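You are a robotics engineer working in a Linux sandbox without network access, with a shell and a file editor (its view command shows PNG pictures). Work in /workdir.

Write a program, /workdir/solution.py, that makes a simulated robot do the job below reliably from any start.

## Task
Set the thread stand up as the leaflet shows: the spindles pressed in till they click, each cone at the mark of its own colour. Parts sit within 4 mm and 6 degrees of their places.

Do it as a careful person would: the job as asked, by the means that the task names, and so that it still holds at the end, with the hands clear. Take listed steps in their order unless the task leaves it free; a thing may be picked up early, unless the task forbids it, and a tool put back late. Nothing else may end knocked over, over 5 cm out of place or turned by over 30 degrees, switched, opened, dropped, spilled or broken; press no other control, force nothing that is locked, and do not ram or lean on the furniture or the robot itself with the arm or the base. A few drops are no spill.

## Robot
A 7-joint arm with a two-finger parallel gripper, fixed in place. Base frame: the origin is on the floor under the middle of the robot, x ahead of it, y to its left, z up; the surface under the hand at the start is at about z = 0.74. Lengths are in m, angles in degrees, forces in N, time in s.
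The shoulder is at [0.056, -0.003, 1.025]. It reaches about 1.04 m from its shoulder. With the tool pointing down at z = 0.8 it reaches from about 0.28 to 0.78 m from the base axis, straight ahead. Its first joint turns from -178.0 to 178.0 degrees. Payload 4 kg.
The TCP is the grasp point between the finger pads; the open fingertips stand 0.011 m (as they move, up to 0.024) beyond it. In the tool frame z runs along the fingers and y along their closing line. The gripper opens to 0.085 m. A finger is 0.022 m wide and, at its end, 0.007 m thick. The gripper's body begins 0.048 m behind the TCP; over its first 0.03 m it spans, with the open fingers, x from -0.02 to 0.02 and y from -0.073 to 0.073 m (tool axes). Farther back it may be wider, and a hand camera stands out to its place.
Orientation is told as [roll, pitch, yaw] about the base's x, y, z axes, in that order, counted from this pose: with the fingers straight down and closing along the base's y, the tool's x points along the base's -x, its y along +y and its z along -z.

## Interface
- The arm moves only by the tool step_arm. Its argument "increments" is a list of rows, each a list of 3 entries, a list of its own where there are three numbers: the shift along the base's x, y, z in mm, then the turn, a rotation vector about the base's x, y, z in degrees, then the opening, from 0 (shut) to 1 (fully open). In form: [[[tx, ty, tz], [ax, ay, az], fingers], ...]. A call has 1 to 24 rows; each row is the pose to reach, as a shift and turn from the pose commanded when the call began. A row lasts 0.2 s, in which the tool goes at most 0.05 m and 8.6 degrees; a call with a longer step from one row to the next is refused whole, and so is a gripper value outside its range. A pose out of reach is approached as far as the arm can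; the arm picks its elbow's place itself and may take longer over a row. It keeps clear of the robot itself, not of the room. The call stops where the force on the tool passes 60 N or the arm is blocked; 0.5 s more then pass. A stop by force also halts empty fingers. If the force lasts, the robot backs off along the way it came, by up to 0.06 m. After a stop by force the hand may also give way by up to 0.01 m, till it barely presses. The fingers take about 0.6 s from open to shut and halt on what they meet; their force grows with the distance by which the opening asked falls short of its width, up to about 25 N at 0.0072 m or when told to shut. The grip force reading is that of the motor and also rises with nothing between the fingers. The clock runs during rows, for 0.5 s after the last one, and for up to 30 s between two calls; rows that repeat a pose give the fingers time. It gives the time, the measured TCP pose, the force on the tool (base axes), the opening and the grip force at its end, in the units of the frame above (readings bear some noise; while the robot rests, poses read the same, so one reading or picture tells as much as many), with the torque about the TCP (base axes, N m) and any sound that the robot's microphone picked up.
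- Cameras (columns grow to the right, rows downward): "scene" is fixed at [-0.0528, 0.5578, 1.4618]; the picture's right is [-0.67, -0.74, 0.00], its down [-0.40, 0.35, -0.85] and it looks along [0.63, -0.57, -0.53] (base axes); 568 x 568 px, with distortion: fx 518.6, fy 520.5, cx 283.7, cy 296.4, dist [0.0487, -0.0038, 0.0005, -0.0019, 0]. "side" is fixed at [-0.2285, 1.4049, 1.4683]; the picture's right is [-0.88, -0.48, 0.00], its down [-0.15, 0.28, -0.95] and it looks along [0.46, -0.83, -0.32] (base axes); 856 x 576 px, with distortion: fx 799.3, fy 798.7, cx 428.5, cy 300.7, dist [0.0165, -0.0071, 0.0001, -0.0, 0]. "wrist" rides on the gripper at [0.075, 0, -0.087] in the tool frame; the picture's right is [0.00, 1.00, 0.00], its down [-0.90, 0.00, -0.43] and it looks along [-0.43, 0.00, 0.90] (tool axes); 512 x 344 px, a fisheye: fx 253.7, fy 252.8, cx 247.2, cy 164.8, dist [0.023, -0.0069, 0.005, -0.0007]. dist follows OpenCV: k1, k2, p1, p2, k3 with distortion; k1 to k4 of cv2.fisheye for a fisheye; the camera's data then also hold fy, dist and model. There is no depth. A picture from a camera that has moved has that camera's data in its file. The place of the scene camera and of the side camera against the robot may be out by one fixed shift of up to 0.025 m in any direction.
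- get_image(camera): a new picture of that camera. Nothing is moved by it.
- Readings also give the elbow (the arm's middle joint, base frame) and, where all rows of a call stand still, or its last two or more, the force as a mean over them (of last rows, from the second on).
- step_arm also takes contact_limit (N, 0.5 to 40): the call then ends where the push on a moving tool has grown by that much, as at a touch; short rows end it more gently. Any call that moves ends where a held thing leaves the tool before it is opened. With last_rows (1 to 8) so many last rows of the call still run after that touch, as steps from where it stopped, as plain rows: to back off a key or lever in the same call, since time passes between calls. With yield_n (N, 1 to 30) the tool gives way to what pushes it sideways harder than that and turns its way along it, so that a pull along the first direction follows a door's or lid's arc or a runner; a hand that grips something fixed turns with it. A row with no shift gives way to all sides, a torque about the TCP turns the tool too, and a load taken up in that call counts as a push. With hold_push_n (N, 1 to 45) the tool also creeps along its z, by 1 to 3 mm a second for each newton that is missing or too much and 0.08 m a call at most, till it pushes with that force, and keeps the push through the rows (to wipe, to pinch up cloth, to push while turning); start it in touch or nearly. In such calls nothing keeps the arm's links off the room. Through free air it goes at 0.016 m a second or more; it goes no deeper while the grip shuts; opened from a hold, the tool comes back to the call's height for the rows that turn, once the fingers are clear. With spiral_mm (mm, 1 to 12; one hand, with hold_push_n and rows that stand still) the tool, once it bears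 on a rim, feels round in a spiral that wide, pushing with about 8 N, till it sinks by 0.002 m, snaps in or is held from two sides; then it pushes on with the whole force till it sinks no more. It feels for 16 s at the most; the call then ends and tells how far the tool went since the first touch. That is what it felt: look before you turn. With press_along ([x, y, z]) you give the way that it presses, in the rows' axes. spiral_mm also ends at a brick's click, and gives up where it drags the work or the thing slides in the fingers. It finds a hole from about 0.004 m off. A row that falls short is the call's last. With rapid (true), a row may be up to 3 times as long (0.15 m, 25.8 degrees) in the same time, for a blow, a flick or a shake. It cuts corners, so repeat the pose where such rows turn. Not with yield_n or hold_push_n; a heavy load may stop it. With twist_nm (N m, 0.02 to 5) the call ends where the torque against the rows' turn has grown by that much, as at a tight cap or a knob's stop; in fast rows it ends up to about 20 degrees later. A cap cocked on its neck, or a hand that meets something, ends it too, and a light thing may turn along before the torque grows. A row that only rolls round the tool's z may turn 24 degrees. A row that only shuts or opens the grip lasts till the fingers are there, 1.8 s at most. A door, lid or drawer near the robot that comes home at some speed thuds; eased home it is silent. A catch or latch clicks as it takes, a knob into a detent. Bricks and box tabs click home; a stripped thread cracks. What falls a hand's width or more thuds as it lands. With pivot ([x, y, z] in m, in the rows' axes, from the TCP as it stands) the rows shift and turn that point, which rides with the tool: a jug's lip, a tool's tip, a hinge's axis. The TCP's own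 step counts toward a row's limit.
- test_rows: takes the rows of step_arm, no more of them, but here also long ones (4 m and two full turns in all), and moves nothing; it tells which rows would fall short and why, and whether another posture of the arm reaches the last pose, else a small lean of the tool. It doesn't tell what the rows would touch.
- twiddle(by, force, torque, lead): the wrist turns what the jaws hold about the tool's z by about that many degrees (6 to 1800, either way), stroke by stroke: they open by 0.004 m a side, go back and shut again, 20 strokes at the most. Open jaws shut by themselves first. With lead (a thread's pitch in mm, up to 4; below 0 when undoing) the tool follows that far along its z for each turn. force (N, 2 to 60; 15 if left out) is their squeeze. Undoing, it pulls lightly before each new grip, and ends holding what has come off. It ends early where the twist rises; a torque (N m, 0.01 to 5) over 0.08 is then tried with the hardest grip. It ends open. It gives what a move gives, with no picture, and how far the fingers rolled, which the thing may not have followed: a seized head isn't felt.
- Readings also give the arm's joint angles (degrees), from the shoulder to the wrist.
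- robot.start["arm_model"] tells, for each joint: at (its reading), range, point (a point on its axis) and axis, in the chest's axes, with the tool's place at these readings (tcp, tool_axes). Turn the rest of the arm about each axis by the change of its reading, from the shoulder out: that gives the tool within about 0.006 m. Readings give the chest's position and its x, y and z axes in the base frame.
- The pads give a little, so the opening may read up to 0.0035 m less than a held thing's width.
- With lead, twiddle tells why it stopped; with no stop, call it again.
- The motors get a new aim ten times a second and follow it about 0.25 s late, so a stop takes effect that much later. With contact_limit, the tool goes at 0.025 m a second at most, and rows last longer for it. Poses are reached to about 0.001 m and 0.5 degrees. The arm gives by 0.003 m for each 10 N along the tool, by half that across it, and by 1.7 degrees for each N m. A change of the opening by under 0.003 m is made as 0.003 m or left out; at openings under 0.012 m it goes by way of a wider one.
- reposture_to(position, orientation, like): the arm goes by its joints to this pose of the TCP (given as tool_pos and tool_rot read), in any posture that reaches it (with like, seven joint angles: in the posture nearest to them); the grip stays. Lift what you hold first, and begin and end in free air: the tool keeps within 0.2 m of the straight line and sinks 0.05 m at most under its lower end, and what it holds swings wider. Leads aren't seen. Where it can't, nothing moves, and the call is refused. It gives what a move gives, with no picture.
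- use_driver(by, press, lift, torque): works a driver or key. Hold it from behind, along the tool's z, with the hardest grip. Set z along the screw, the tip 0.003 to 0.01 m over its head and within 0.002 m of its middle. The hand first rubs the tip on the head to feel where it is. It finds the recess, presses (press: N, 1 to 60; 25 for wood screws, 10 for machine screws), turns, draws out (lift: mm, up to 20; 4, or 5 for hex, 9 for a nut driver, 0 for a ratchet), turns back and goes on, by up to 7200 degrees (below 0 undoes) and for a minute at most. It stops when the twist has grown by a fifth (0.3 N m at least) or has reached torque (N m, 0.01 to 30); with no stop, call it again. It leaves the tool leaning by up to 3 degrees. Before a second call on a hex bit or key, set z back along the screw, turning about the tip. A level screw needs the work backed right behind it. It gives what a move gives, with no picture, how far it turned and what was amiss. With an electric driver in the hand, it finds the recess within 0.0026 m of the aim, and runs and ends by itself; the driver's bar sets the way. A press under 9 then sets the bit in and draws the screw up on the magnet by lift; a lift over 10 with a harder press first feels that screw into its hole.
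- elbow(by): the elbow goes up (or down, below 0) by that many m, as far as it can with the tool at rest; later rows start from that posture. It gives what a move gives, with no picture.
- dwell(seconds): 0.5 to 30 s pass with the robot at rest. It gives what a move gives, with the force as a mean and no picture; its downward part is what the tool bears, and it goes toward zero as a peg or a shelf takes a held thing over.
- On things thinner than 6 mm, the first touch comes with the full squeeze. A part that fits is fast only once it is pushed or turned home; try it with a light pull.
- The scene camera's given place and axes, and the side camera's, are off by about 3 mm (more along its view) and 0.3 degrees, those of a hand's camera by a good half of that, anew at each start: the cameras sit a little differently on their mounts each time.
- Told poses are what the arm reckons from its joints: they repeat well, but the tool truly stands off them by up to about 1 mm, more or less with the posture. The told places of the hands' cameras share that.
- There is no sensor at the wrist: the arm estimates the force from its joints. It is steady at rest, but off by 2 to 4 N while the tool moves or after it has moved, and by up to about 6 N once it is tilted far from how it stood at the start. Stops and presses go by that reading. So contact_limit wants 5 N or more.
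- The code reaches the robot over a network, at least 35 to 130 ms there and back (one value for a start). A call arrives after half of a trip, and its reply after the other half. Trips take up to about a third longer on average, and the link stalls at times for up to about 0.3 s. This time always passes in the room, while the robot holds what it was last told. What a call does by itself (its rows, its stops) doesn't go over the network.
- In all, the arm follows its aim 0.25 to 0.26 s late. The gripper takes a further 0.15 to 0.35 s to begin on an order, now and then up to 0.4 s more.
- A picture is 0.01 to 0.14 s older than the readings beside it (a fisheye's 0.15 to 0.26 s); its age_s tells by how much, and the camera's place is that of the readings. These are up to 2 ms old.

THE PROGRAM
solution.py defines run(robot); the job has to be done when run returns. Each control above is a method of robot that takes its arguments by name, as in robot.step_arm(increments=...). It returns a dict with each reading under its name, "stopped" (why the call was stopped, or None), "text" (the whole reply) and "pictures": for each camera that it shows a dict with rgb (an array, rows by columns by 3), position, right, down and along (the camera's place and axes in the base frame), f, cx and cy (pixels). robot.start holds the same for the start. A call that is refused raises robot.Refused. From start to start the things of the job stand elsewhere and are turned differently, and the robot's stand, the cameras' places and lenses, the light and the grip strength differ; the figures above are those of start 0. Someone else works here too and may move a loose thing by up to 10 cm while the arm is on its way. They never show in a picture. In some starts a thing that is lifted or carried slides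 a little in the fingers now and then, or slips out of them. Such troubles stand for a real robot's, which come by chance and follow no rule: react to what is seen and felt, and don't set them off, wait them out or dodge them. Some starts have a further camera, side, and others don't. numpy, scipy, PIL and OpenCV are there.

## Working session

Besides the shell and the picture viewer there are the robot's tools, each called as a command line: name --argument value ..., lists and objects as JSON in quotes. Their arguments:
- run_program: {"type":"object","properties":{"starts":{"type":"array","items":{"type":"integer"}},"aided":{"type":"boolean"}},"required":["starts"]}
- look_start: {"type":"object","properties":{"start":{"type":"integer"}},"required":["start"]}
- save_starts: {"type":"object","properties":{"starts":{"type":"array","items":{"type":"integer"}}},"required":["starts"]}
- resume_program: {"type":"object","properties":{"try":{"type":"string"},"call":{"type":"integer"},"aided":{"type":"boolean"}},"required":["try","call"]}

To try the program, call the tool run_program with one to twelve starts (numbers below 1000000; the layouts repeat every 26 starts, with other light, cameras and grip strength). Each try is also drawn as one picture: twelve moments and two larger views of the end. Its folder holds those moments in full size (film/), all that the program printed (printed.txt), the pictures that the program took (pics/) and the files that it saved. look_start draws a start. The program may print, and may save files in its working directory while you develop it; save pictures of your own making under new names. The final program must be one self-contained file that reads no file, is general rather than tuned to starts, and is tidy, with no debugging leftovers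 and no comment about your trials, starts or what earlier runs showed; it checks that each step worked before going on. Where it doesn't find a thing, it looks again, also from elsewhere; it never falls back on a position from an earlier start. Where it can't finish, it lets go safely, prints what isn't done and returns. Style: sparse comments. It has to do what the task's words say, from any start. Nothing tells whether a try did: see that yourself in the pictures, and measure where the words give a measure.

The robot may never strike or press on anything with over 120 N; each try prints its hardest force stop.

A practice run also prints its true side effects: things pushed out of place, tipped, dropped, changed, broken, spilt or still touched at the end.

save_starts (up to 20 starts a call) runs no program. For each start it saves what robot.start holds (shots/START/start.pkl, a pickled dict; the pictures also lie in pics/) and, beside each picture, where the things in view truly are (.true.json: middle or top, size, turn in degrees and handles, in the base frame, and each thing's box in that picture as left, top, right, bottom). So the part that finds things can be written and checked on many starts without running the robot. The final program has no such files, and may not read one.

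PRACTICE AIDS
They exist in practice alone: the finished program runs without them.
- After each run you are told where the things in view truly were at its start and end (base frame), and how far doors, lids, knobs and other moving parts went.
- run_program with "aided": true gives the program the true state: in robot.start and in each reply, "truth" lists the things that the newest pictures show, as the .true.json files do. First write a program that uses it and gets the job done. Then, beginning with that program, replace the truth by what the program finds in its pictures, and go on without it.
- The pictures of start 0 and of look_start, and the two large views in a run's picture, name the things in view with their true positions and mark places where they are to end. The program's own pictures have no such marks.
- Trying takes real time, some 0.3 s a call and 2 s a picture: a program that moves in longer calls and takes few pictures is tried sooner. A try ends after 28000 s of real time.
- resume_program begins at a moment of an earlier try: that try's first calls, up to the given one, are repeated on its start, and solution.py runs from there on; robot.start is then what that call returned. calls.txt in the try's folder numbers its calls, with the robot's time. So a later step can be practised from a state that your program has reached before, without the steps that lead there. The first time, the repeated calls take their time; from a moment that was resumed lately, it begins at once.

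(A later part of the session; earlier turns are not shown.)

View /workdir/v/a.png

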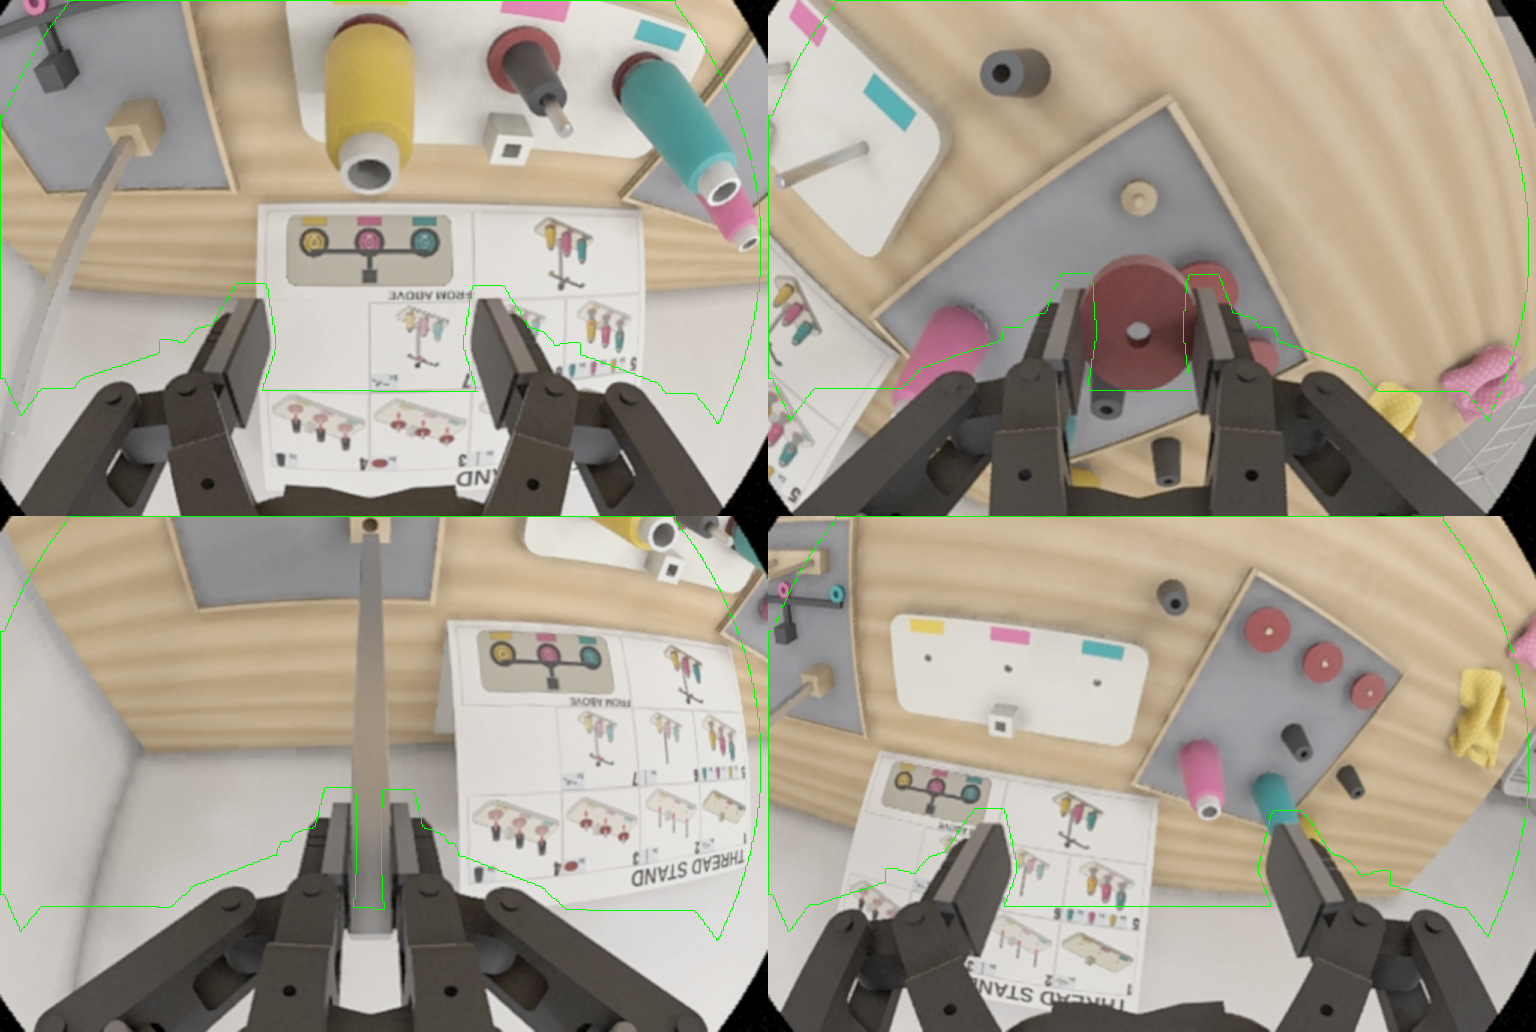

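```bash
cd /workdir && ls -la . src dev runs
```

```text
.:
total 56
drwxr-xr-x  9 agent agent  4096 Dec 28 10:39 .
drwxr-xr-x 22 root  root   4096 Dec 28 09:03 ..
drwxr-xr-x  2 agent agent  4096 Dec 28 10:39 dev
drwxr-xr-x  2 agent agent  4096 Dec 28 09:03 pics
drwxr-xr-x 15 agent agent  4096 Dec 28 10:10 runs
drwxr-xr-x 28 agent agent  4096 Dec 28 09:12 shots
-rw-r--r--  1 agent agent 10276 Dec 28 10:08 solution.py
drwxr-xr-x  2 agent agent  4096 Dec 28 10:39 src
drwxr-xr-x  3 agent agent  4096 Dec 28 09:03 start0
-rw-r--r--  1 agent agent  1334 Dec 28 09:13 tab.py
drwxr-xr-x  2 agent agent  4096 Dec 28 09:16 v

dev:
total 44
drwxr-xr-x 2 agent agent 4096 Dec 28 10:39 .
drwxr-xr-x 9 agent agent 4096 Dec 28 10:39 ..
-rw-r--r-- 1 agent agent 3787 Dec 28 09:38 base0.py
-rw-r--r-- 1 agent agent 2289 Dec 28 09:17 camlib.py
-rw-r--r-- 1 agent agent  167 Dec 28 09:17 kin.py
-rw-r--r-- 1 agent agent 1155 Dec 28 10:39 lib.py
-rw-r--r-- 1 agent agent  925 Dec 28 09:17 m1.py
-rw-r--r-- 1 agent agent 3005 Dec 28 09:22 m2.py
-rw-r--r-- 1 agent agent  595 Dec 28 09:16 mont.py
-rw-r--r-- 1 agent agent 1016 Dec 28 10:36 rel.py
-rw-r--r-- 1 agent agent  514 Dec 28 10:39 t1.py

runs:
total 124
drwxr-xr-x 15 agent agent  4096 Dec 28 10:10 .
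drwxr-xr-x  9 agent agent  4096 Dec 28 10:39 ..
drwxr-xr-x  4 agent agent  4096 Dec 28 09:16 003_start0
drwxr-xr-x  4 agent agent  4096 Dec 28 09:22 004_start0
drwxr-xr-x  4 agent agent  4096 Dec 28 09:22 004_start1
drwxr-xr-x  4 agent agent  4096 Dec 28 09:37 005_start1
drwxr-xr-x  4 agent agent  4096 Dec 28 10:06 006_start1
drwxr-xr-x  4 agent agent 12288 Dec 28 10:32 007_start0
drwxr-xr-x  4 agent agent 12288 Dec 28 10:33 007_start1
drwxr-xr-x  4 agent agent 12288 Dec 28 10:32 007_start14
drwxr-xr-x  4 agent agent 12288 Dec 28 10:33 007_start2
drwxr-xr-x  4 agent agent 12288 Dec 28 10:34 007_start3
drwxr-xr-x  4 agent agent 12288 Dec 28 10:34 007_start4
drwxr-xr-x  4 agent agent 12288 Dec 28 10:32 007_start5
drwxr-xr-x  4 agent agent 12288 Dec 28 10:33 007_start9

src:
total 20
drwxr-xr-x 2 agent agent 4096 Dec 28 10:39 .
drwxr-xr-x 9 agent agent 4096 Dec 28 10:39 ..
-rw-r--r-- 1 agent agent 3364 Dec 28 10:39 10_geometry.py
-rw-r--r-- 1 agent agent 4926 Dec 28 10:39 20_view.py
```

```bash
cd /workdir && cat src/10_geometry.py src/20_view.py dev/lib.py dev/t1.py dev/base0.py dev/mont.py
```

```text
"""Sets up the thread stand: spindles, felt pads, cone holders, cones, mast and thread guide."""
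import itertools

import cv2
import numpy as np
from scipy.spatial.transform import Rotation

TABLE = 0.74
EX, EY, UP = np.eye(3)
TOOL_DOWN = np.diag([-1.0, 1.0, -1.0])


def unit(v):
    v = np.asarray(v, float)
    return v / (np.linalg.norm(v, axis=-1, keepdims=True) + 1e-12)


def norm(v):
    return float(np.linalg.norm(v))


def turn(rotvec):
    return Rotation.from_rotvec(rotvec).as_matrix()


def rotvec(R):
    return Rotation.from_matrix(R).as_rotvec()


def rot_z(degrees):
    c, s = np.cos(np.radians(degrees)), np.sin(np.radians(degrees))
    return np.array([[c, -s, 0], [s, c, 0], [0, 0, 1]])


def rot_y(degrees):
    c, s = np.cos(np.radians(degrees)), np.sin(np.radians(degrees))
    return np.array([[c, 0, s], [0, 1, 0], [-s, 0, c]])


def heading(v):
    return float(np.degrees(np.arctan2(v[1], v[0])))


def angle(a, b):
    return float(np.degrees(np.arccos(np.clip(unit(a) @ unit(b), -1, 1))))


def wrap(degrees, period=360):
    return (degrees + period / 2) % period - period / 2


def align(a, b):
    """The shortest rotation that takes direction a to direction b."""
    return turn(unit(np.cross(a, b)) * np.radians(angle(a, b)))


def tool_rotation(yaw, lean):
    """Fingers lean from straight down toward yaw; for lean > 0 the camera is below them."""
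    return rot_z(yaw) @ rot_y(-lean) @ TOOL_DOWN


class Pose:
    def __init__(self, p, R=np.eye(3)):
        self.p, self.R = np.array(p, float), np.array(R, float)

    def __matmul__(self, other):
        if isinstance(other, Pose):
            return Pose(self.p + self.R @ other.p, self.R @ other.R)
        return np.asarray(other, float) @ self.R.T + self.p

    def inverse(self):
        return Pose(-self.R.T @ self.p, self.R.T)

    def shifted(self, by):
        return Pose(self.p + by, self.R)

    def at_height(self, z):
        return Pose([self.p[0], self.p[1], z], self.R)

    def toward(self, other, share):
        return Pose(self.p + share * (other.p - self.p), turn(share * rotvec(other.R @ self.R.T)) @ self.R)

    @property
    def axis(self):
        return self.R[:, 2]

    @property
    def yaw(self):
        return heading(self.R[:, 0])

    @property
    def tilt(self):
        return angle(self.axis, UP)


def fingertip(gap):
    """How far the fingertips stand beyond the TCP at this opening."""
    return np.sqrt(0.0571 ** 2 - (gap / 2 - 0.0049) ** 2) - 0.032


def finger_boxes(gap):
    """Convex pieces of both fingers as corner points in the tool frame."""
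    y, z = gap / 2, fingertip(gap)
    pieces = [(0.011, [(y, z), (y + 0.007, z), (y + 0.008, z - 0.038), (y, z - 0.038)]),
              (0.008, [(y + 0.007, z - 0.017), (y + 0.014, z - 0.021), (y + 0.017, z - 0.04), (y + 0.007, z - 0.04)]),
              (0.0135, [(y + 0.002, z - 0.038), (y + 0.016, z - 0.038), (y + 0.033, z - 0.051), (y + 0.03, z - 0.061),
                        (y + 0.002, z - 0.05)]),
              (0.0195, [(y + 0.001, z - 0.042), (y + 0.013, z - 0.04), (0.021, -0.079), (0.006, -0.079)]),
              (0.0135, [(y + 0.021, z - 0.05), (y + 0.033, z - 0.052), (y / 6 + 0.066, -0.09), (0.04, -0.09)])]
    return [np.array([(sx * x, side * a, b) for a, b in section for sx in (-1, 1)])
            for x, section in pieces for side in (-1, 1)]


def ramp(x, low, high):
    return np.clip((x - low) / (high - low), 0, 1)


def sample(image, uv):
    uv = uv.astype(np.float32)
    return cv2.remap(image, uv[..., 0], uv[..., 1], cv2.INTER_LINEAR, borderMode=cv2.BORDER_CONSTANT)


class Lens:
    """What is learnt about the hand camera: its true seat on the hand and its colour cast."""

    def __init__(self):
        self.mount = np.zeros(6)
        self.balance = np.ones(3, np.float32)


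class View:
    """A picture of the hand camera with its geometry and its colour maps."""

    def __init__(self, shot, lens, tool, gap):
        self.shot, self.lens, self.tool, self.gap = shot, lens, tool, gap
        u, _, vt = np.linalg.svd(np.array([shot["right"], shot["down"], shot["along"]], float).T)
        self.told = Pose(shot["position"], u @ vt)
        self.focal = np.array([shot["f"], shot.get("fy", shot["f"])])
        self.centre = np.array([shot["cx"], shot["cy"]])
        self.k = np.array(shot["dist"], float)
        self.refresh()

    def place(self):
        self.eye = self.told @ Pose(self.lens.mount[:3], turn(self.lens.mount[3:]))

    def refresh(self):
        self.place()
        self.rgb = cv2.GaussianBlur(self.shot["rgb"].astype(np.float32) * self.lens.balance / 255, (0, 0), 0.6)
        self.free = self.unmasked()
        self.level = float(np.percentile(self.rgb.max(2)[self.free > 0], 60))
        self.hsv = cv2.cvtColor(self.rgb, cv2.COLOR_RGB2HSV)
        self.maps = {}

    def stretch(self, t):
        k, t2 = self.k, t * t
        return 1 + t2 * (k[0] + t2 * (k[1] + t2 * (k[2] + t2 * k[3])))

    def project(self, points):
        q = (points - self.eye.p) @ self.eye.R
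        r = np.hypot(q[..., 0], q[..., 1]) + 1e-12
        t = np.minimum(np.arctan2(r, q[..., 2]), 1.5)
        return q[..., :2] * (t * self.stretch(t) / r)[..., None] * self.focal + self.centre

    def ray(self, uv):
        m = (np.asarray(uv, float) - self.centre) / self.focal
        t = d = np.linalg.norm(m, axis=-1) + 1e-12
        for _ in range(6):
            t = d / self.stretch(t)
        return np.concatenate([m * (np.sin(t) / d)[..., None], np.cos(t)[..., None]], -1) @ self.eye.R.T

    def hit(self, uv, z):
        ray = self.ray(uv)
        return self.eye.p + ray * ((z - self.eye.p[2]) / np.minimum(ray[..., 2], -1e-3))[..., None]

    def pixel_size(self, point):
        return norm(point - self.eye.p) / self.focal[0]

    def sees(self, points):
        return sample(self.free, self.project(np.atleast_2d(points))[None])[0] > 0.99

    def unmasked(self):
        """1 where the picture shows the room rather than the hand or the lens's rim."""
        h, w = self.shot["rgb"].shape[:2]
        mask = np.zeros((h, w), np.uint8)
        cv2.circle(mask, tuple(int(c) for c in self.centre), int(1.04 * self.focal[0]), 1, -1)
        palm = np.array(list(itertools.product((-0.02, 0.038), (-0.045, 0.045), (-0.058, -0.07))))
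        share = np.linspace(0, 1, 7)[:, None, None, None]
        for corners in finger_boxes(self.gap) + [palm]:
            lines = (share * corners[:, None] + (1 - share) * corners[None]).reshape(-1, 3)
            hull = cv2.convexHull(np.round(self.project(self.tool @ lines)).astype(np.int32))
            cv2.fillConvexPoly(mask, hull, 0)
        return cv2.erode(mask, np.ones((5, 5), np.uint8)).astype(np.float32)

    def paint(self, name):
        """How surely each pixel has this colour, from 0 to 1."""
        if name not in self.maps:
            hue, sat, val = self.hsv[..., 0], self.hsv[..., 1], self.hsv[..., 2] / self.level
            if name == "black":
                sure = ramp(val, 0.50, 0.40) * ramp(sat * val, 0.16, 0.11)
            elif name == "white":
                sure = ramp(val, 0.55, 0.7) * ramp(sat, 0.28, 0.18)
            else:
                middle, spread, pale = HUES[name]
                sure = ramp(np.abs(wrap(hue - middle)), spread + 2, spread - 2) * ramp(sat, pale - 0.05, pale + 0.05)
                sure *= ramp(val, 0.1, 0.16)
            self.maps[name] = (sure * self.free).astype(np.float32)
        return self.maps[name]

    def blobs(self, name, z, least, most):
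        """Places at height z of the patches of one colour whose area lies between least and most."""
        mask = cv2.morphologyEx((self.paint(name) > 0.5).astype(np.uint8), cv2.MORPH_OPEN, np.ones((2, 2), np.uint8))
        _, _, stats, middles = cv2.connectedComponentsWithStats(mask)
        places = self.hit(middles[1:] - 0.5, z)
        areas = stats[1:, cv2.CC_STAT_AREA] * (np.linalg.norm(places - self.eye.p, axis=1) / self.focal[0]) ** 2
        return [p for p, a in zip(places, areas) if least < a < most and on_table(p)]


HUES = {"teal": (180, 30, 0.27), "pink": (326, 19, 0.27), "red": (360, 14, 0.3), "yellow": (51, 12, 0.6),
        "brass": (44, 12, 0.62)}


def on_table(p):
    return (0.25 < p[..., 0]) & (np.hypot(p[..., 0], p[..., 1]) < 1.0)
import glob,pickle,sys,os,time
for _f in sorted(glob.glob('/workdir/src/*.py')): exec(compile(open(_f).read(),_f,'exec'))
np.set_printoptions(precision=2,suppress=True,linewidth=170)
def rpy(r): return Rotation.from_euler('xyz',r,degrees=True).as_matrix()@TOOL_DOWN
def loadv(f,lens):
    p=pickle.load(open(f,'rb')); v=View(p,lens,Pose(p['tool_pos'],rpy(p['tool_rot'])),p.get('gap',0.085)); v.name=os.path.basename(f)[:-4]; v.truth=[t for t in (p.get('truth') or []) if 'centre' in t]; return v
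def startv(i,lens):
    s=pickle.load(open(f'/workdir/shots/{i}/start.pkl','rb')); return View(s['pictures']['wrist'],lens,Pose(s['tool_pos'],rpy(s['tool_rot'])),s['finger_gap'])
def img(v,sc=1): 
    return cv2.resize(np.clip(v.rgb/v.level*170,0,255).astype(np.uint8)[...,::-1].copy(),None,fx=sc,fy=sc,interpolation=cv2.INTER_CUBIC)
def grid(ims,nc,f='/workdir/v/a.png'):
    H=max(i.shape[0] for i in ims); W=max(i.shape[1] for i in ims)
    ims=[cv2.copyMakeBorder(i,0,H-i.shape[0],0,W-i.shape[1],0) for i in ims]
    while len(ims)%nc: ims.append(np.zeros_like(ims[0]))
    cv2.imwrite(f,np.vstack([np.hstack(ims[r:r+nc]) for r in range(0,len(ims),nc)]))
from lib import *
L=Lens(); x=pickle.load(open('/workdir/runs/004_start1/he.pk','rb')); L.mount=np.r_[x[:3]*1e-3,np.radians(x[3:])]
ims=[]
for n in ('006_start1/c0i','006_start1/p0d','006_start1/me','007_start1/sv2'):
    v=loadv(f'/workdir/runs/{n}.pkl',L); im=img(v,1.5); im=np.clip(255*(im/255.)**0.6,0,255).astype(np.uint8)
    cs,_=cv2.findContours(cv2.resize(v.free,None,fx=1.5,fy=1.5).astype(np.uint8),cv2.RETR_LIST,cv2.CHAIN_APPROX_NONE); cv2.drawContours(im,cs,-1,(0,255,0),1); ims.append(im)
grid(ims,2)
import numpy as np, cv2, pickle, time
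from scipy.spatial.transform import Rotation as Rot
R0=np.diag([-1.,1,-1])
def rpy(r): return Rot.from_euler('xyz',r,degrees=True).as_matrix()@R0
def f1(v,k=1): return ','.join(f'{x*k:.1f}' for x in v)
class Arm:
    def __init__(s,robot):
        s.r=robot; s.last=robot.start; s.g=min(1,s.last['finger_gap']/0.085); s.n=0; s.cp=s.p; s.cR=s.R
    @property
    def p(s): return np.array(s.last['tool_pos'],float)
    @property
    def R(s): return rpy(s.last['tool_rot'])
    def go(s,p=None,R=None,g=None,step=0.045,hold=1,n=1,**kw):
        p=s.cp if p is None else np.array(p,float); R=s.cR if R is None else R
        if g is not None: s.g=g
        d=p-s.cp; w=Rot.from_matrix(R@s.cR.T).as_rotvec(degrees=True)
        n=int(max(n,np.ceil(np.linalg.norm(d)/step),np.ceil(np.linalg.norm(w)/8.4)))
        if n+hold>24:
            k=20/n
            s.go(s.cp+d*k,Rot.from_rotvec(w*k,degrees=True).as_matrix()@s.cR,step=step*1.001,hold=0,**kw)
            return s.go(p,R,step=step,hold=hold,**kw)
        rows=[[list(d*1000*min(1,(i+1)/n)),list(w*min(1,(i+1)/n)),s.g] for i in range(n+hold)]
        s.last=L=s.r.step_arm(increments=rows,**kw)
        e=s.p-p; ew=Rot.from_matrix(s.R@R.T).as_rotvec(degrees=True)
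        extra={k:v for k,v in L.items() if k not in ('stopped','text','clock','tool_pos','tool_rot','ft_force','wrist_torque','finger_gap','grip_force','joint angles','elbow','chest position','chest axes','truth','pictures') and 'joints allow' not in k and 'stopped in' not in k and k!='mean force'}
        print('t',L['clock'],'at',f1(s.p,1000),'err',f1(e,1000),f1(ew),'F',f1(L['ft_force']),'gap',L['finger_gap'],L['grip_force'],(L['stopped'] or '')[:52],extra or '')
        if L['stopped'] or np.linalg.norm(e)>0.02 or 'hold_push_n' in kw: s.cp,s.cR=s.p,s.R
        else: s.cp,s.cR=p,R
        return s.last
    def pic(s,name,cam='wrist'):
        r=s.r.get_image(camera=cam)
        p=dict(r['pictures'][cam]); p['tool_pos']=s.last['tool_pos']; p['tool_rot']=s.last['tool_rot']; p['truth']=r.get('truth'); p['J']=s.last['joint angles']; p['gap']=s.last['finger_gap']
        pickle.dump(p,open(f'{name}.pkl','wb'))
        cv2.imwrite(f'{name}.png',p['rgb'][...,::-1])
        return r
def Rz(a): return Rot.from_euler('z',a,degrees=True).as_matrix()
def Ry(a): return Rot.from_euler('y',a,degrees=True).as_matrix()
def ik(p,R,sw=0,flip=False):
    S=np.array([0.06,0,1.025]); W=np.array(p)-0.3095*R[:,2]-S; d=np.linalg.norm(W); a,b=0.4208,0.3143
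    if d>a+b: return None
    u=W/d; n=np.cross([0,0,1],u); n/=np.linalg.norm(n); up=np.cross(u,n)
    ca=(a*a+d*d-b*b)/(2*a*d); e=ca*u+np.sqrt(1-ca*ca)*(np.cos(np.radians(sw))*up+np.sin(np.radians(sw))*n)
    f=(W-a*e)/b; j1=np.degrees(np.arctan2(e[1],e[0])); j2=np.degrees(np.arccos(e[2])); A=Rz(j1)@Ry(j2); g=A.T@f
    j3=-np.degrees(np.arctan2(g[1],g[0])); j4=np.degrees(np.arccos(g[2])); A=A@Rz(-j3)@Ry(j4); g=A.T@R[:,2]
    s=-1 if flip else 1
    j5=-np.degrees(np.arctan2(s*g[1],s*g[0])); j6=s*np.degrees(np.arccos(g[2])); A=A@Rz(-j5)@Ry(j6); g=A.T@(-R[:,0])
    return np.array([j1,j2,j3,j4,j5,j6,-np.degrees(np.arctan2(g[1],g[0]))])
def best(p,R,q0):
    c=[]
    for sw in (0,-10,10,-20,20,-30,30):
        for fl in (0,1):
            q=ik(p,R,sw,fl)
            if q is not None and abs(q[4])<150 and abs(q[6])<160: c.append((abs(sw)+0.05*np.abs(q-q0).sum()+(20 if abs(q[5])<12 else 0),q))
    return min(c,key=lambda x:x[0])[1]
def repo(a,p,r):
    q=best(p,rpy(r),np.array(a.last['joint angles']))
    t=a.last['clock']
    a.last=L=a.r.reposture_to(position=list(p),orientation=list(r),like=list(q))
    print('repo',round(L['clock']-t,1),f1(a.p-p,1000),L['tool_rot'],'like',f1(q),'J',f1(L['joint angles']),L['stopped'])
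    a.cp=np.array(p,float); a.cR=rpy(r)
import sys,cv2,numpy as np
out=sys.argv[1]; sc=float(sys.argv[2]); nc=int(sys.argv[3]); fs=sys.argv[4:]
ims=[]
for f in fs:
    im=cv2.imread(f); im=cv2.resize(im,None,fx=sc,fy=sc,interpolation=cv2.INTER_CUBIC if sc>1 else cv2.INTER_AREA)
    cv2.putText(im,f.split('/')[-1][:-4],(5,18),0,0.55,(0,0,255),2); ims.append(im)
H=max(i.shape[0] for i in ims); W=max(i.shape[1] for i in ims)
ims=[cv2.copyMakeBorder(i,0,H-i.shape[0],0,W-i.shape[1],0) for i in ims]
while len(ims)%nc: ims.append(np.zeros_like(ims[0]))
cv2.imwrite(out,np.vstack([np.hstack(ims[r:r+nc]) for r in range(0,len(ims),nc)]))
```

```bash
cd /workdir && cat solution.py; cat tab.py; cat dev/m2.py
```

```text
import numpy as np, cv2, pickle, time
from scipy.spatial.transform import Rotation as Rot
R0=np.diag([-1.,1,-1])
def rpy(r): return Rot.from_euler('xyz',r,degrees=True).as_matrix()@R0
def f1(v,k=1): return ','.join(f'{x*k:.1f}' for x in v)
class Arm:
    def __init__(s,robot):
        s.r=robot; s.last=robot.start; s.g=min(1,s.last['finger_gap']/0.085); s.n=0; s.cp=s.p; s.cR=s.R
    @property
    def p(s): return np.array(s.last['tool_pos'],float)
    @property
    def R(s): return rpy(s.last['tool_rot'])
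    def go(s,p=None,R=None,g=None,step=0.045,hold=1,n=1,**kw):
        p=s.cp if p is None else np.array(p,float); R=s.cR if R is None else R
        if g is not None: s.g=g
        d=p-s.cp; w=Rot.from_matrix(R@s.cR.T).as_rotvec(degrees=True)
        n=int(max(n,np.ceil(np.linalg.norm(d)/step),np.ceil(np.linalg.norm(w)/8.4)))
        if n+hold>24:
            k=20/n
            s.go(s.cp+d*k,Rot.from_rotvec(w*k,degrees=True).as_matrix()@s.cR,step=step*1.001,hold=0,**kw)
            return s.go(p,R,step=step,hold=hold,**kw)
        rows=[[list(d*1000*min(1,(i+1)/n)),list(w*min(1,(i+1)/n)),s.g] for i in range(n+hold)]
        s.last=L=s.r.step_arm(increments=rows,**kw)
        e=s.p-p; ew=Rot.from_matrix(s.R@R.T).as_rotvec(degrees=True)
        extra={k:v for k,v in L.items() if k not in ('stopped','text','clock','tool_pos','tool_rot','ft_force','wrist_torque','finger_gap','grip_force','joint angles','elbow','chest position','chest axes','truth','pictures') and 'joints allow' not in k and 'stopped in' not in k and k!='mean force'}
        print('t',L['clock'],'at',f1(s.p,1000),'err',f1(e,1000),f1(ew),'F',f1(L['ft_force']),'gap',L['finger_gap'],L['grip_force'],(L['stopped'] or '')[:52],extra or '')
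        if L['stopped'] or np.linalg.norm(e)>0.02 or 'hold_push_n' in kw: s.cp,s.cR=s.p,s.R
        else: s.cp,s.cR=p,R
        return s.last
    def pic(s,name,cam='wrist'):
        r=s.r.get_image(camera=cam)
        p=dict(r['pictures'][cam]); p['tool_pos']=s.last['tool_pos']; p['tool_rot']=s.last['tool_rot']; p['truth']=r.get('truth'); p['J']=s.last['joint angles']; p['gap']=s.last['finger_gap']
        pickle.dump(p,open(f'{name}.pkl','wb'))
        cv2.imwrite(f'{name}.png',p['rgb'][...,::-1])
        return r
def Rz(a): return Rot.from_euler('z',a,degrees=True).as_matrix()
def Ry(a): return Rot.from_euler('y',a,degrees=True).as_matrix()
def ik(p,R,sw=0,flip=False):
    S=np.array([0.06,0,1.025]); W=np.array(p)-0.3095*R[:,2]-S; d=np.linalg.norm(W); a,b=0.4208,0.3143
    if d>a+b: return None
    u=W/d; n=np.cross([0,0,1],u); n/=np.linalg.norm(n); up=np.cross(u,n)
    ca=(a*a+d*d-b*b)/(2*a*d); e=ca*u+np.sqrt(1-ca*ca)*(np.cos(np.radians(sw))*up+np.sin(np.radians(sw))*n)
    f=(W-a*e)/b; j1=np.degrees(np.arctan2(e[1],e[0])); j2=np.degrees(np.arccos(e[2])); A=Rz(j1)@Ry(j2); g=A.T@f
    j3=-np.degrees(np.arctan2(g[1],g[0])); j4=np.degrees(np.arccos(g[2])); A=A@Rz(-j3)@Ry(j4); g=A.T@R[:,2]
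    s=-1 if flip else 1
    j5=-np.degrees(np.arctan2(s*g[1],s*g[0])); j6=s*np.degrees(np.arccos(g[2])); A=A@Rz(-j5)@Ry(j6); g=A.T@(-R[:,0])
    return np.array([j1,j2,j3,j4,j5,j6,-np.degrees(np.arctan2(g[1],g[0]))])
def best(p,R,q0):
    c=[]
    for sw in (0,-10,10,-20,20,-30,30):
        for fl in (0,1):
            q=ik(p,R,sw,fl)
            if q is not None and abs(q[4])<150 and abs(q[6])<160: c.append((abs(sw)+0.05*np.abs(q-q0).sum()+(20 if abs(q[5])<12 else 0),q))
    return min(c,key=lambda x:x[0])[1]
def repo(a,p,r):
    q=best(p,rpy(r),np.array(a.last['joint angles']))
    t=a.last['clock']
    a.last=L=a.r.reposture_to(position=list(p),orientation=list(r),like=list(q))
    print('repo',round(L['clock']-t,1),f1(a.p-p,1000),L['tool_rot'],'like',f1(q),'J',f1(L['joint angles']),L['stopped'])
    a.cp=np.array(p,float); a.cR=rpy(r)
import sys
Z=np.array([0,0,1.])
def az(p): return np.degrees(np.arctan2(p[1],p[0]-0.06))
def run(robot):
    sys.stdout=open('log.txt','w',buffering=1)
    a=Arm(robot)
    known=[]
    def see(name,cam='wrist'):
        r=a.pic(name,cam)
        T=[t for t in r['truth'] if 'centre' in t] if isinstance(r['truth'],list) else [t for t in r['truth']['things'] if 'centre' in t]
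        for t in T:
            t['c']=np.array(t['centre'])
            c=[k for k in known if k['name']==t['name']]
            n=3 if t['name'] in('spool spindle','felt pad','cone holder') else 1
            d=[np.linalg.norm(k['c']-t['c']) for k in c]
            if c and (min(d)<0.004 or len(c)>=n):
                free=[k for k in c if not any(u is not t and u['name']==t['name'] and np.linalg.norm(np.array(u['centre'])-k['c'])<0.004 for u in T)] or c
                k=min(free,key=lambda k:np.linalg.norm(k['c']-t['c']) if not k.get('held') or min(d)<0.004 else 0.0041)
                if np.linalg.norm(k['c']-t['c'])>0.004 and not k.get('held'): print('!!MOVED',name,t['name'],k['c'],t['c'],t.get('tilt'))
                k.update(t)
            else: known.append(dict(t))
    def rel(k,tag):
        v=a.R.T@(k['c']-a.p); print('  REL',tag,k['name'],f1(v,1000),'tilt',k.get('tilt'),'yaw',k.get('yaw'),'gap',a.last['finger_gap'],a.last['grip_force'])
    for i,z in enumerate((-45,-25,-3,18,38)):
        p=np.array([0.06+0.46*np.cos(np.radians(z)),0.46*np.sin(np.radians(z)),1.07])
        if i==0: a.go([a.p[0],a.p[1],max(a.p[2],1.1)]); repo(a,p,[0,-12,z+15])
        else: a.go(p,rpy([0,-12,z+15]))
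        see(f'sv{i}')
    see('sc','scene')
    B=[k for k in known if 'base' in k['name']]
    if B: B=B[0]['c'].copy()
    else:
        a.go([0.55,-0.1,1.0],rpy([0,0,10])); see('bb'); B=[k for k in known if 'base' in k['name']][0]['c'].copy()
    H=np.array([0.6132,B[1],0.76])
    repo(a,H+[0,0,0.22],[0,0,20])
    for i,(h,y) in enumerate(((0.17,20),(0.07,20),(0.07,95),(0.07,170),(0.17,170))):
        a.go(H+h*Z,rpy([0,0,y])); see(f'cal{i}')
    def tilt_for(p,yaw,t0):
        for t in range(t0,50,5):
            R=rpy([0,-t,yaw])
            if all(np.linalg.norm(p+h*Z-0.3095*R[:,2]-[0.06,0,1.025])<0.715 for h in(0,0.12)): return t
        return 45
    jobs=[('spool spindle',i) for i in range(3)]+[('felt pad',i) for i in range(3)]+[('cone holder',i) for i in range(3)]+[('yellow thread cone',0),('pink thread cone',1),('teal thread cone',2),('guide mast',3),('thread guide',3)]
    for n,(name,i) in enumerate(jobs):
      tag=f'{n:02d}'
      for att in range(3):
        c=[k for k in known if k['name']==name and not k.get('done') and k.get('tilt',0)<8]
        print('==',name,i,att)
        if not c: print('!!none upright',[(k['c'],k.get('tilt')) for k in known if k['name']==name]); break
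        k=min(c,key=lambda k:np.hypot(*k['c'][:2]))
        up,dep,t0,op,g,half={'spool spindle':(0.035,0,15,0.45,0,0.047),'felt pad':(0,0.015,20,0.8,[0.55,0.53,0.51][i%3],0.003),'cone holder':(0.0075,0.012,15,0.6,0,0.0225),'guide mast':(0.105,0,20,0.5,0,0.125),'thread guide':(0.004,0.016,15,0.5,0,0.012)}.get(name,(0.021,0.008,15,0.85,0,0.054))
        def cen():
            if name=='thread guide': y=np.radians(k['yaw']+90); return k['c']+0.0285*np.array([np.cos(y),np.sin(y),0])
            return k['c'].copy()
        yaw=az(k['c'])+20 if 'guide' not in name else k['yaw']+90
        t=tilt_for(cen()+up*Z,yaw,t0); R=rpy([0,-t,yaw]); off=up*Z-dep*R[:,2]
        G=cen()+off
        a.go(np.r_[a.cp[:2],max(a.cp[2],1.06 if ('spindle' in name or 'guide' in name) else 0.97)])
        try: repo(a,np.r_[(G-0.1*R[:,2])[:2],1.06 if ('spindle' in name or 'guide' in name) else 0.97],[0,-t,yaw])
        except Exception as e: print('!!repo',e); break
        a.go(G+0.10*Z-0.03*R[:,2]+0.04*R[:,1],R,g=op); see(f'{tag}_{att}a')
        if np.linalg.norm(cen()+off-G)>0.004: continue
        a.go(G+0.05*Z); see(f'{tag}_{att}b')
        if np.linalg.norm(cen()+off-G)>0.004: continue
        a.go(G); see(f'{tag}_{att}c')
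        if np.linalg.norm(cen()+off-G)>0.004: continue
        k['held']=1
        a.go(g=g); rel(k,'grip')
        seat=H+[0,(i-1)*0.1,0] if i<3 else H+[0.0595,0,0]
        zin,zend={'spool spindle':(0.76,0.746),'felt pad':(0.84,0.764),'cone holder':(0.84,0.766),'guide mast':(0.787,0.76),'thread guide':(1.01,0.99)}.get(name,(0.84,0.766))
        zc={'spool spindle':0.85,'guide mast':0.81,'thread guide':1.04}.get(name,0.89)
        a.go(G+(zc+half-k['c'][2])*Z,step=0.03); see(f'{tag}_{att}d'); rel(k,'lift')
        def lost():
            if a.last['grip_force']<1 or a.last['finger_gap']<0.003 or 'left' in (a.last['stopped'] or ''):
                see(f'{tag}_{att}x','scene'); print('!!LOST',k['name'],k['c'],k.get('tilt'),'tool',a.p); k['held']=0; a.go(g=op); return True
        if lost(): continue
        y1=az(seat)+20 if 'guide' not in name else 0.2
        R=rpy([0,-t,y1]); off=up*Z-dep*R[:,2]+half*Z
        if name=='spool spindle': a.go(np.r_[0.52,H[1]-0.17,zc]+off,R)
        if name=='guide mast': a.go(np.r_[0.69,H[1]-0.17,zc]+off,R)
        if lost(): continue
        a.go(np.r_[seat[:2],zc]+off,R)
        if lost(): continue
        a.go(np.r_[seat[:2],zin+0.025]+off); see(f'{tag}_{att}e'); rel(k,'hover')
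        if lost(): continue
        if name=='thread guide':
            m=[q for q in known if q['name']=='guide mast'][0]['c']; seat=seat+2*(m-seat)
        off=a.p-cen()+half*Z
        a.go(np.r_[seat[:2],zin+0.006]+off); see(f'{tag}_{att}f'); rel(k,'near')
        if lost(): continue
        a.go(np.r_[seat[:2],zend-0.003]+off,contact_limit=6)
        if a.p[2]-off[2]>zend+0.006 and name!='felt pad':
            a.go(hold_push_n=10,spiral_mm=4,press_along=[0,0,-1],n=3)
            if a.p[2]-off[2]>zend+0.003: a.go(a.cp+(zend-0.003-a.p[2]+off[2])*Z,contact_limit=6)
        print('  END foot z',round(a.p[2]-off[2],4))
        a.go(g=op); a.go(a.cp+(0.10 if 'pad' in name else 0.06)*Z); see(f'{tag}_{att}g'); print('  AT',k['c'],k.get('tilt')); k['held']=0; k['done']=1
        if name=='guide mast':
            a.go(a.cp+[0,0.05,0.02],rpy([0,-10,-25])); see(f'{tag}_{att}h')
            a.go(a.cp+[0,-0.1,0.0],rpy([0,-10,30])); see(f'{tag}_{att}i')
        if name=='thread guide':
            top=cen()+0.012*Z
            a.go(top+0.06*Z,rpy([0,0,20]),g=0,hold=3); a.go(top+0.0*Z,contact_limit=10); a.go(top+0.06*Z,g=1); see(f'{tag}_{att}h'); print('  AT',k['c'],k.get('tilt'))
        break
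    see('end','scene')
import json,pickle,sys,glob
import numpy as np
def truth(i):
    out=[]
    for c in ['scene','side','wrist']:
        try: t=json.load(open(f'shots/{i}/pics/000_{c}.true.json'))['things']
        except: continue
        for x in t:
            if 'centre' not in x: 
                continue
            if not any(o['name']==x['name'] and o['centre']==x['centre'] for o in out): out.append(x)
    return sorted(out,key=lambda x:(x['name'],x['centre'][1]))
if __name__=='__main__':
  names={}
  for i in range(26):
    s=pickle.load(open(f'shots/{i}/start.pkl','rb'))
    T=truth(i)
    for t in T: names[t['name']]=t
    f=lambda v:','.join(f'{x*1000:.0f}' for x in v)
    print(i,'tool',f(s['tool_pos']),'chest',f(s['chest position']),len(s['pictures']),end=' ')
    for n,a in (('cone holder','ho'),('felt pad','pad'),('guide mast','mast'),('spool spindle','sp'),('thread guide','gd'),('thread stand base','base'),('pink thread cone','P'),('teal thread cone','T'),('yellow thread cone','Y')):
        L=[t for t in T if t['name']==n]
        if a in('pad','sp'): L=L[1:2]
        print('|',a,' '.join(f(t['centre'][:2])+(f" z{t['centre'][2]} y{t.get('yaw')} t{t.get('tilt')}" if t.get('tilt',1) else (f" y{t['yaw']:.0f}" if a in('gd','base','mast') else '')) for t in L),end=' ')
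    print()
  for n,t in names.items(): print(t)
import sys; sys.path.insert(0,'dev')
from camlib import *
from base0 import rpy
from scipy.optimize import least_squares
import copy,glob
np.set_printoptions(precision=2,suppress=True,linewidth=150)
def feat(c,P,kind):
    hx,hy={'hole':(0.011,0.011),'mark':(0.016,0.03),'sock':(0.011,0.011)}[kind]
    P=P.copy(); res=0.0004
    for it in range(3):
        u=c.proj(P+np.array([[a*hx,b*hy,0] for a in(-1,1) for b in (-1,1)]))
        if u.min()<2 or u[:,0].max()>510 or u[:,1].max()>342: return None
        o=c.ortho(P[2],P[0]-hx,P[0]+hx+1e-6,P[1]-hy,P[1]+hy+1e-6,res).astype(float)+1
        if kind=='mark':
            bg=np.median(np.vstack([o[:,0],o[:,-1]]),0); q=o/bg; q/=q.mean(2,keepdims=True); g=np.linalg.norm(q-1,axis=2)
            cen=np.median(q[q.shape[0]//2-5:q.shape[0]//2+5,q.shape[1]//2-20:q.shape[1]//2+20].reshape(-1,3),0)-1
            g=(q-1)@cen/(cen@cen); w=np.clip((g-0.5)*3+0.5,0,1)
            w[np.linalg.norm(q-1-g[...,None]*cen,axis=2)>0.2]=0
        else:
            g=o.mean(2); hi=np.percentile(g,75); lo=np.percentile(g,6); w=np.clip(((hi-g)/(hi-lo)-0.45)*4+0.5,0,1)
        n,l=cv2.connectedComponents((w>0.02).astype(np.uint8)); 
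        if n<2: return None
        k=np.argmax([w[l==i].sum() for i in range(1,n)])+1; w=w*(l==k)
        if not w.sum()>5: return None
        I,J=np.mgrid[:w.shape[0],:w.shape[1]]
        P[0]+=-hx+res*(w*I).sum()/w.sum(); P[1]+=-hy+res*(w*J).sum()/w.sum()
    A=w.sum()*res*res*1e6
    if w[0].max()+w[-1].max()+w[:,0].max()+w[:,-1].max()>0 and kind!='mark': return None
    ex={'hole':72,'mark':700,'sock':165}[kind]
    if abs(A/ex-1)>0.25: return None
    return c.proj(P),A
def corr(c,x):
    d=copy.copy(c); d.c=c.c+c.A@x[:3]*1e-3; d.A=c.A@Rot.from_rotvec(x[3:6],degrees=True).as_matrix(); return d
for D in ('runs/004_start0/','runs/004_start1/'):
    fs=sorted(glob.glob(D+'c??.pkl')); cs=[load(f) for f in fs]
    F=np.array([[0.613,-0.25,0.761],[0.613,-0.15,0.761],[0.613,-0.05,0.761],[0.575,-0.25,0.761],[0.575,-0.15,0.761],[0.575,-0.05,0.761],[0.673,-0.15,0.787]]); K=['hole']*3+['mark']*3+['sock']
    x=np.zeros(6)
    for rep in range(3):
        obs=[]
        for i,c in enumerate(cs):
            for j in range(7):
                r=feat(corr(c,x),F[j],K[j])
                if r is not None: obs.append((i,j,r[0],r[1]))
        def res(v,obs=obs):
            cc=[corr(c,v[:6]) for c in cs]; P=v[6:].reshape(-1,3)*1e-3
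            return np.concatenate([(cc[i].proj(P[j])-uv)*np.linalg.norm(P[j]-cc[i].c)/0.253 for i,j,uv,_ in obs])
        s=least_squares(res,np.r_[x,F.ravel()*1e3],loss='soft_l1',f_scale=0.3); x=s.x[:6]; F=s.x[6:].reshape(-1,3)*1e-3
    print(D,x,'\n',F*1e3); r=s.fun.reshape(-1,2)
    print([ (k,np.round(np.median([o[3] for o in obs if K[o[1]]==k]),1)) for k in ('hole','mark','sock')])
    for i in range(len(cs)):
        m=[k for k,o in enumerate(obs) if o[0]==i]; print(i,len(m),r[m].mean(0),r[m].std(0),end=' | ' if i%3<2 else '\n')
    print()
    pickle.dump(x,open(D+'he.pk','wb'))
```

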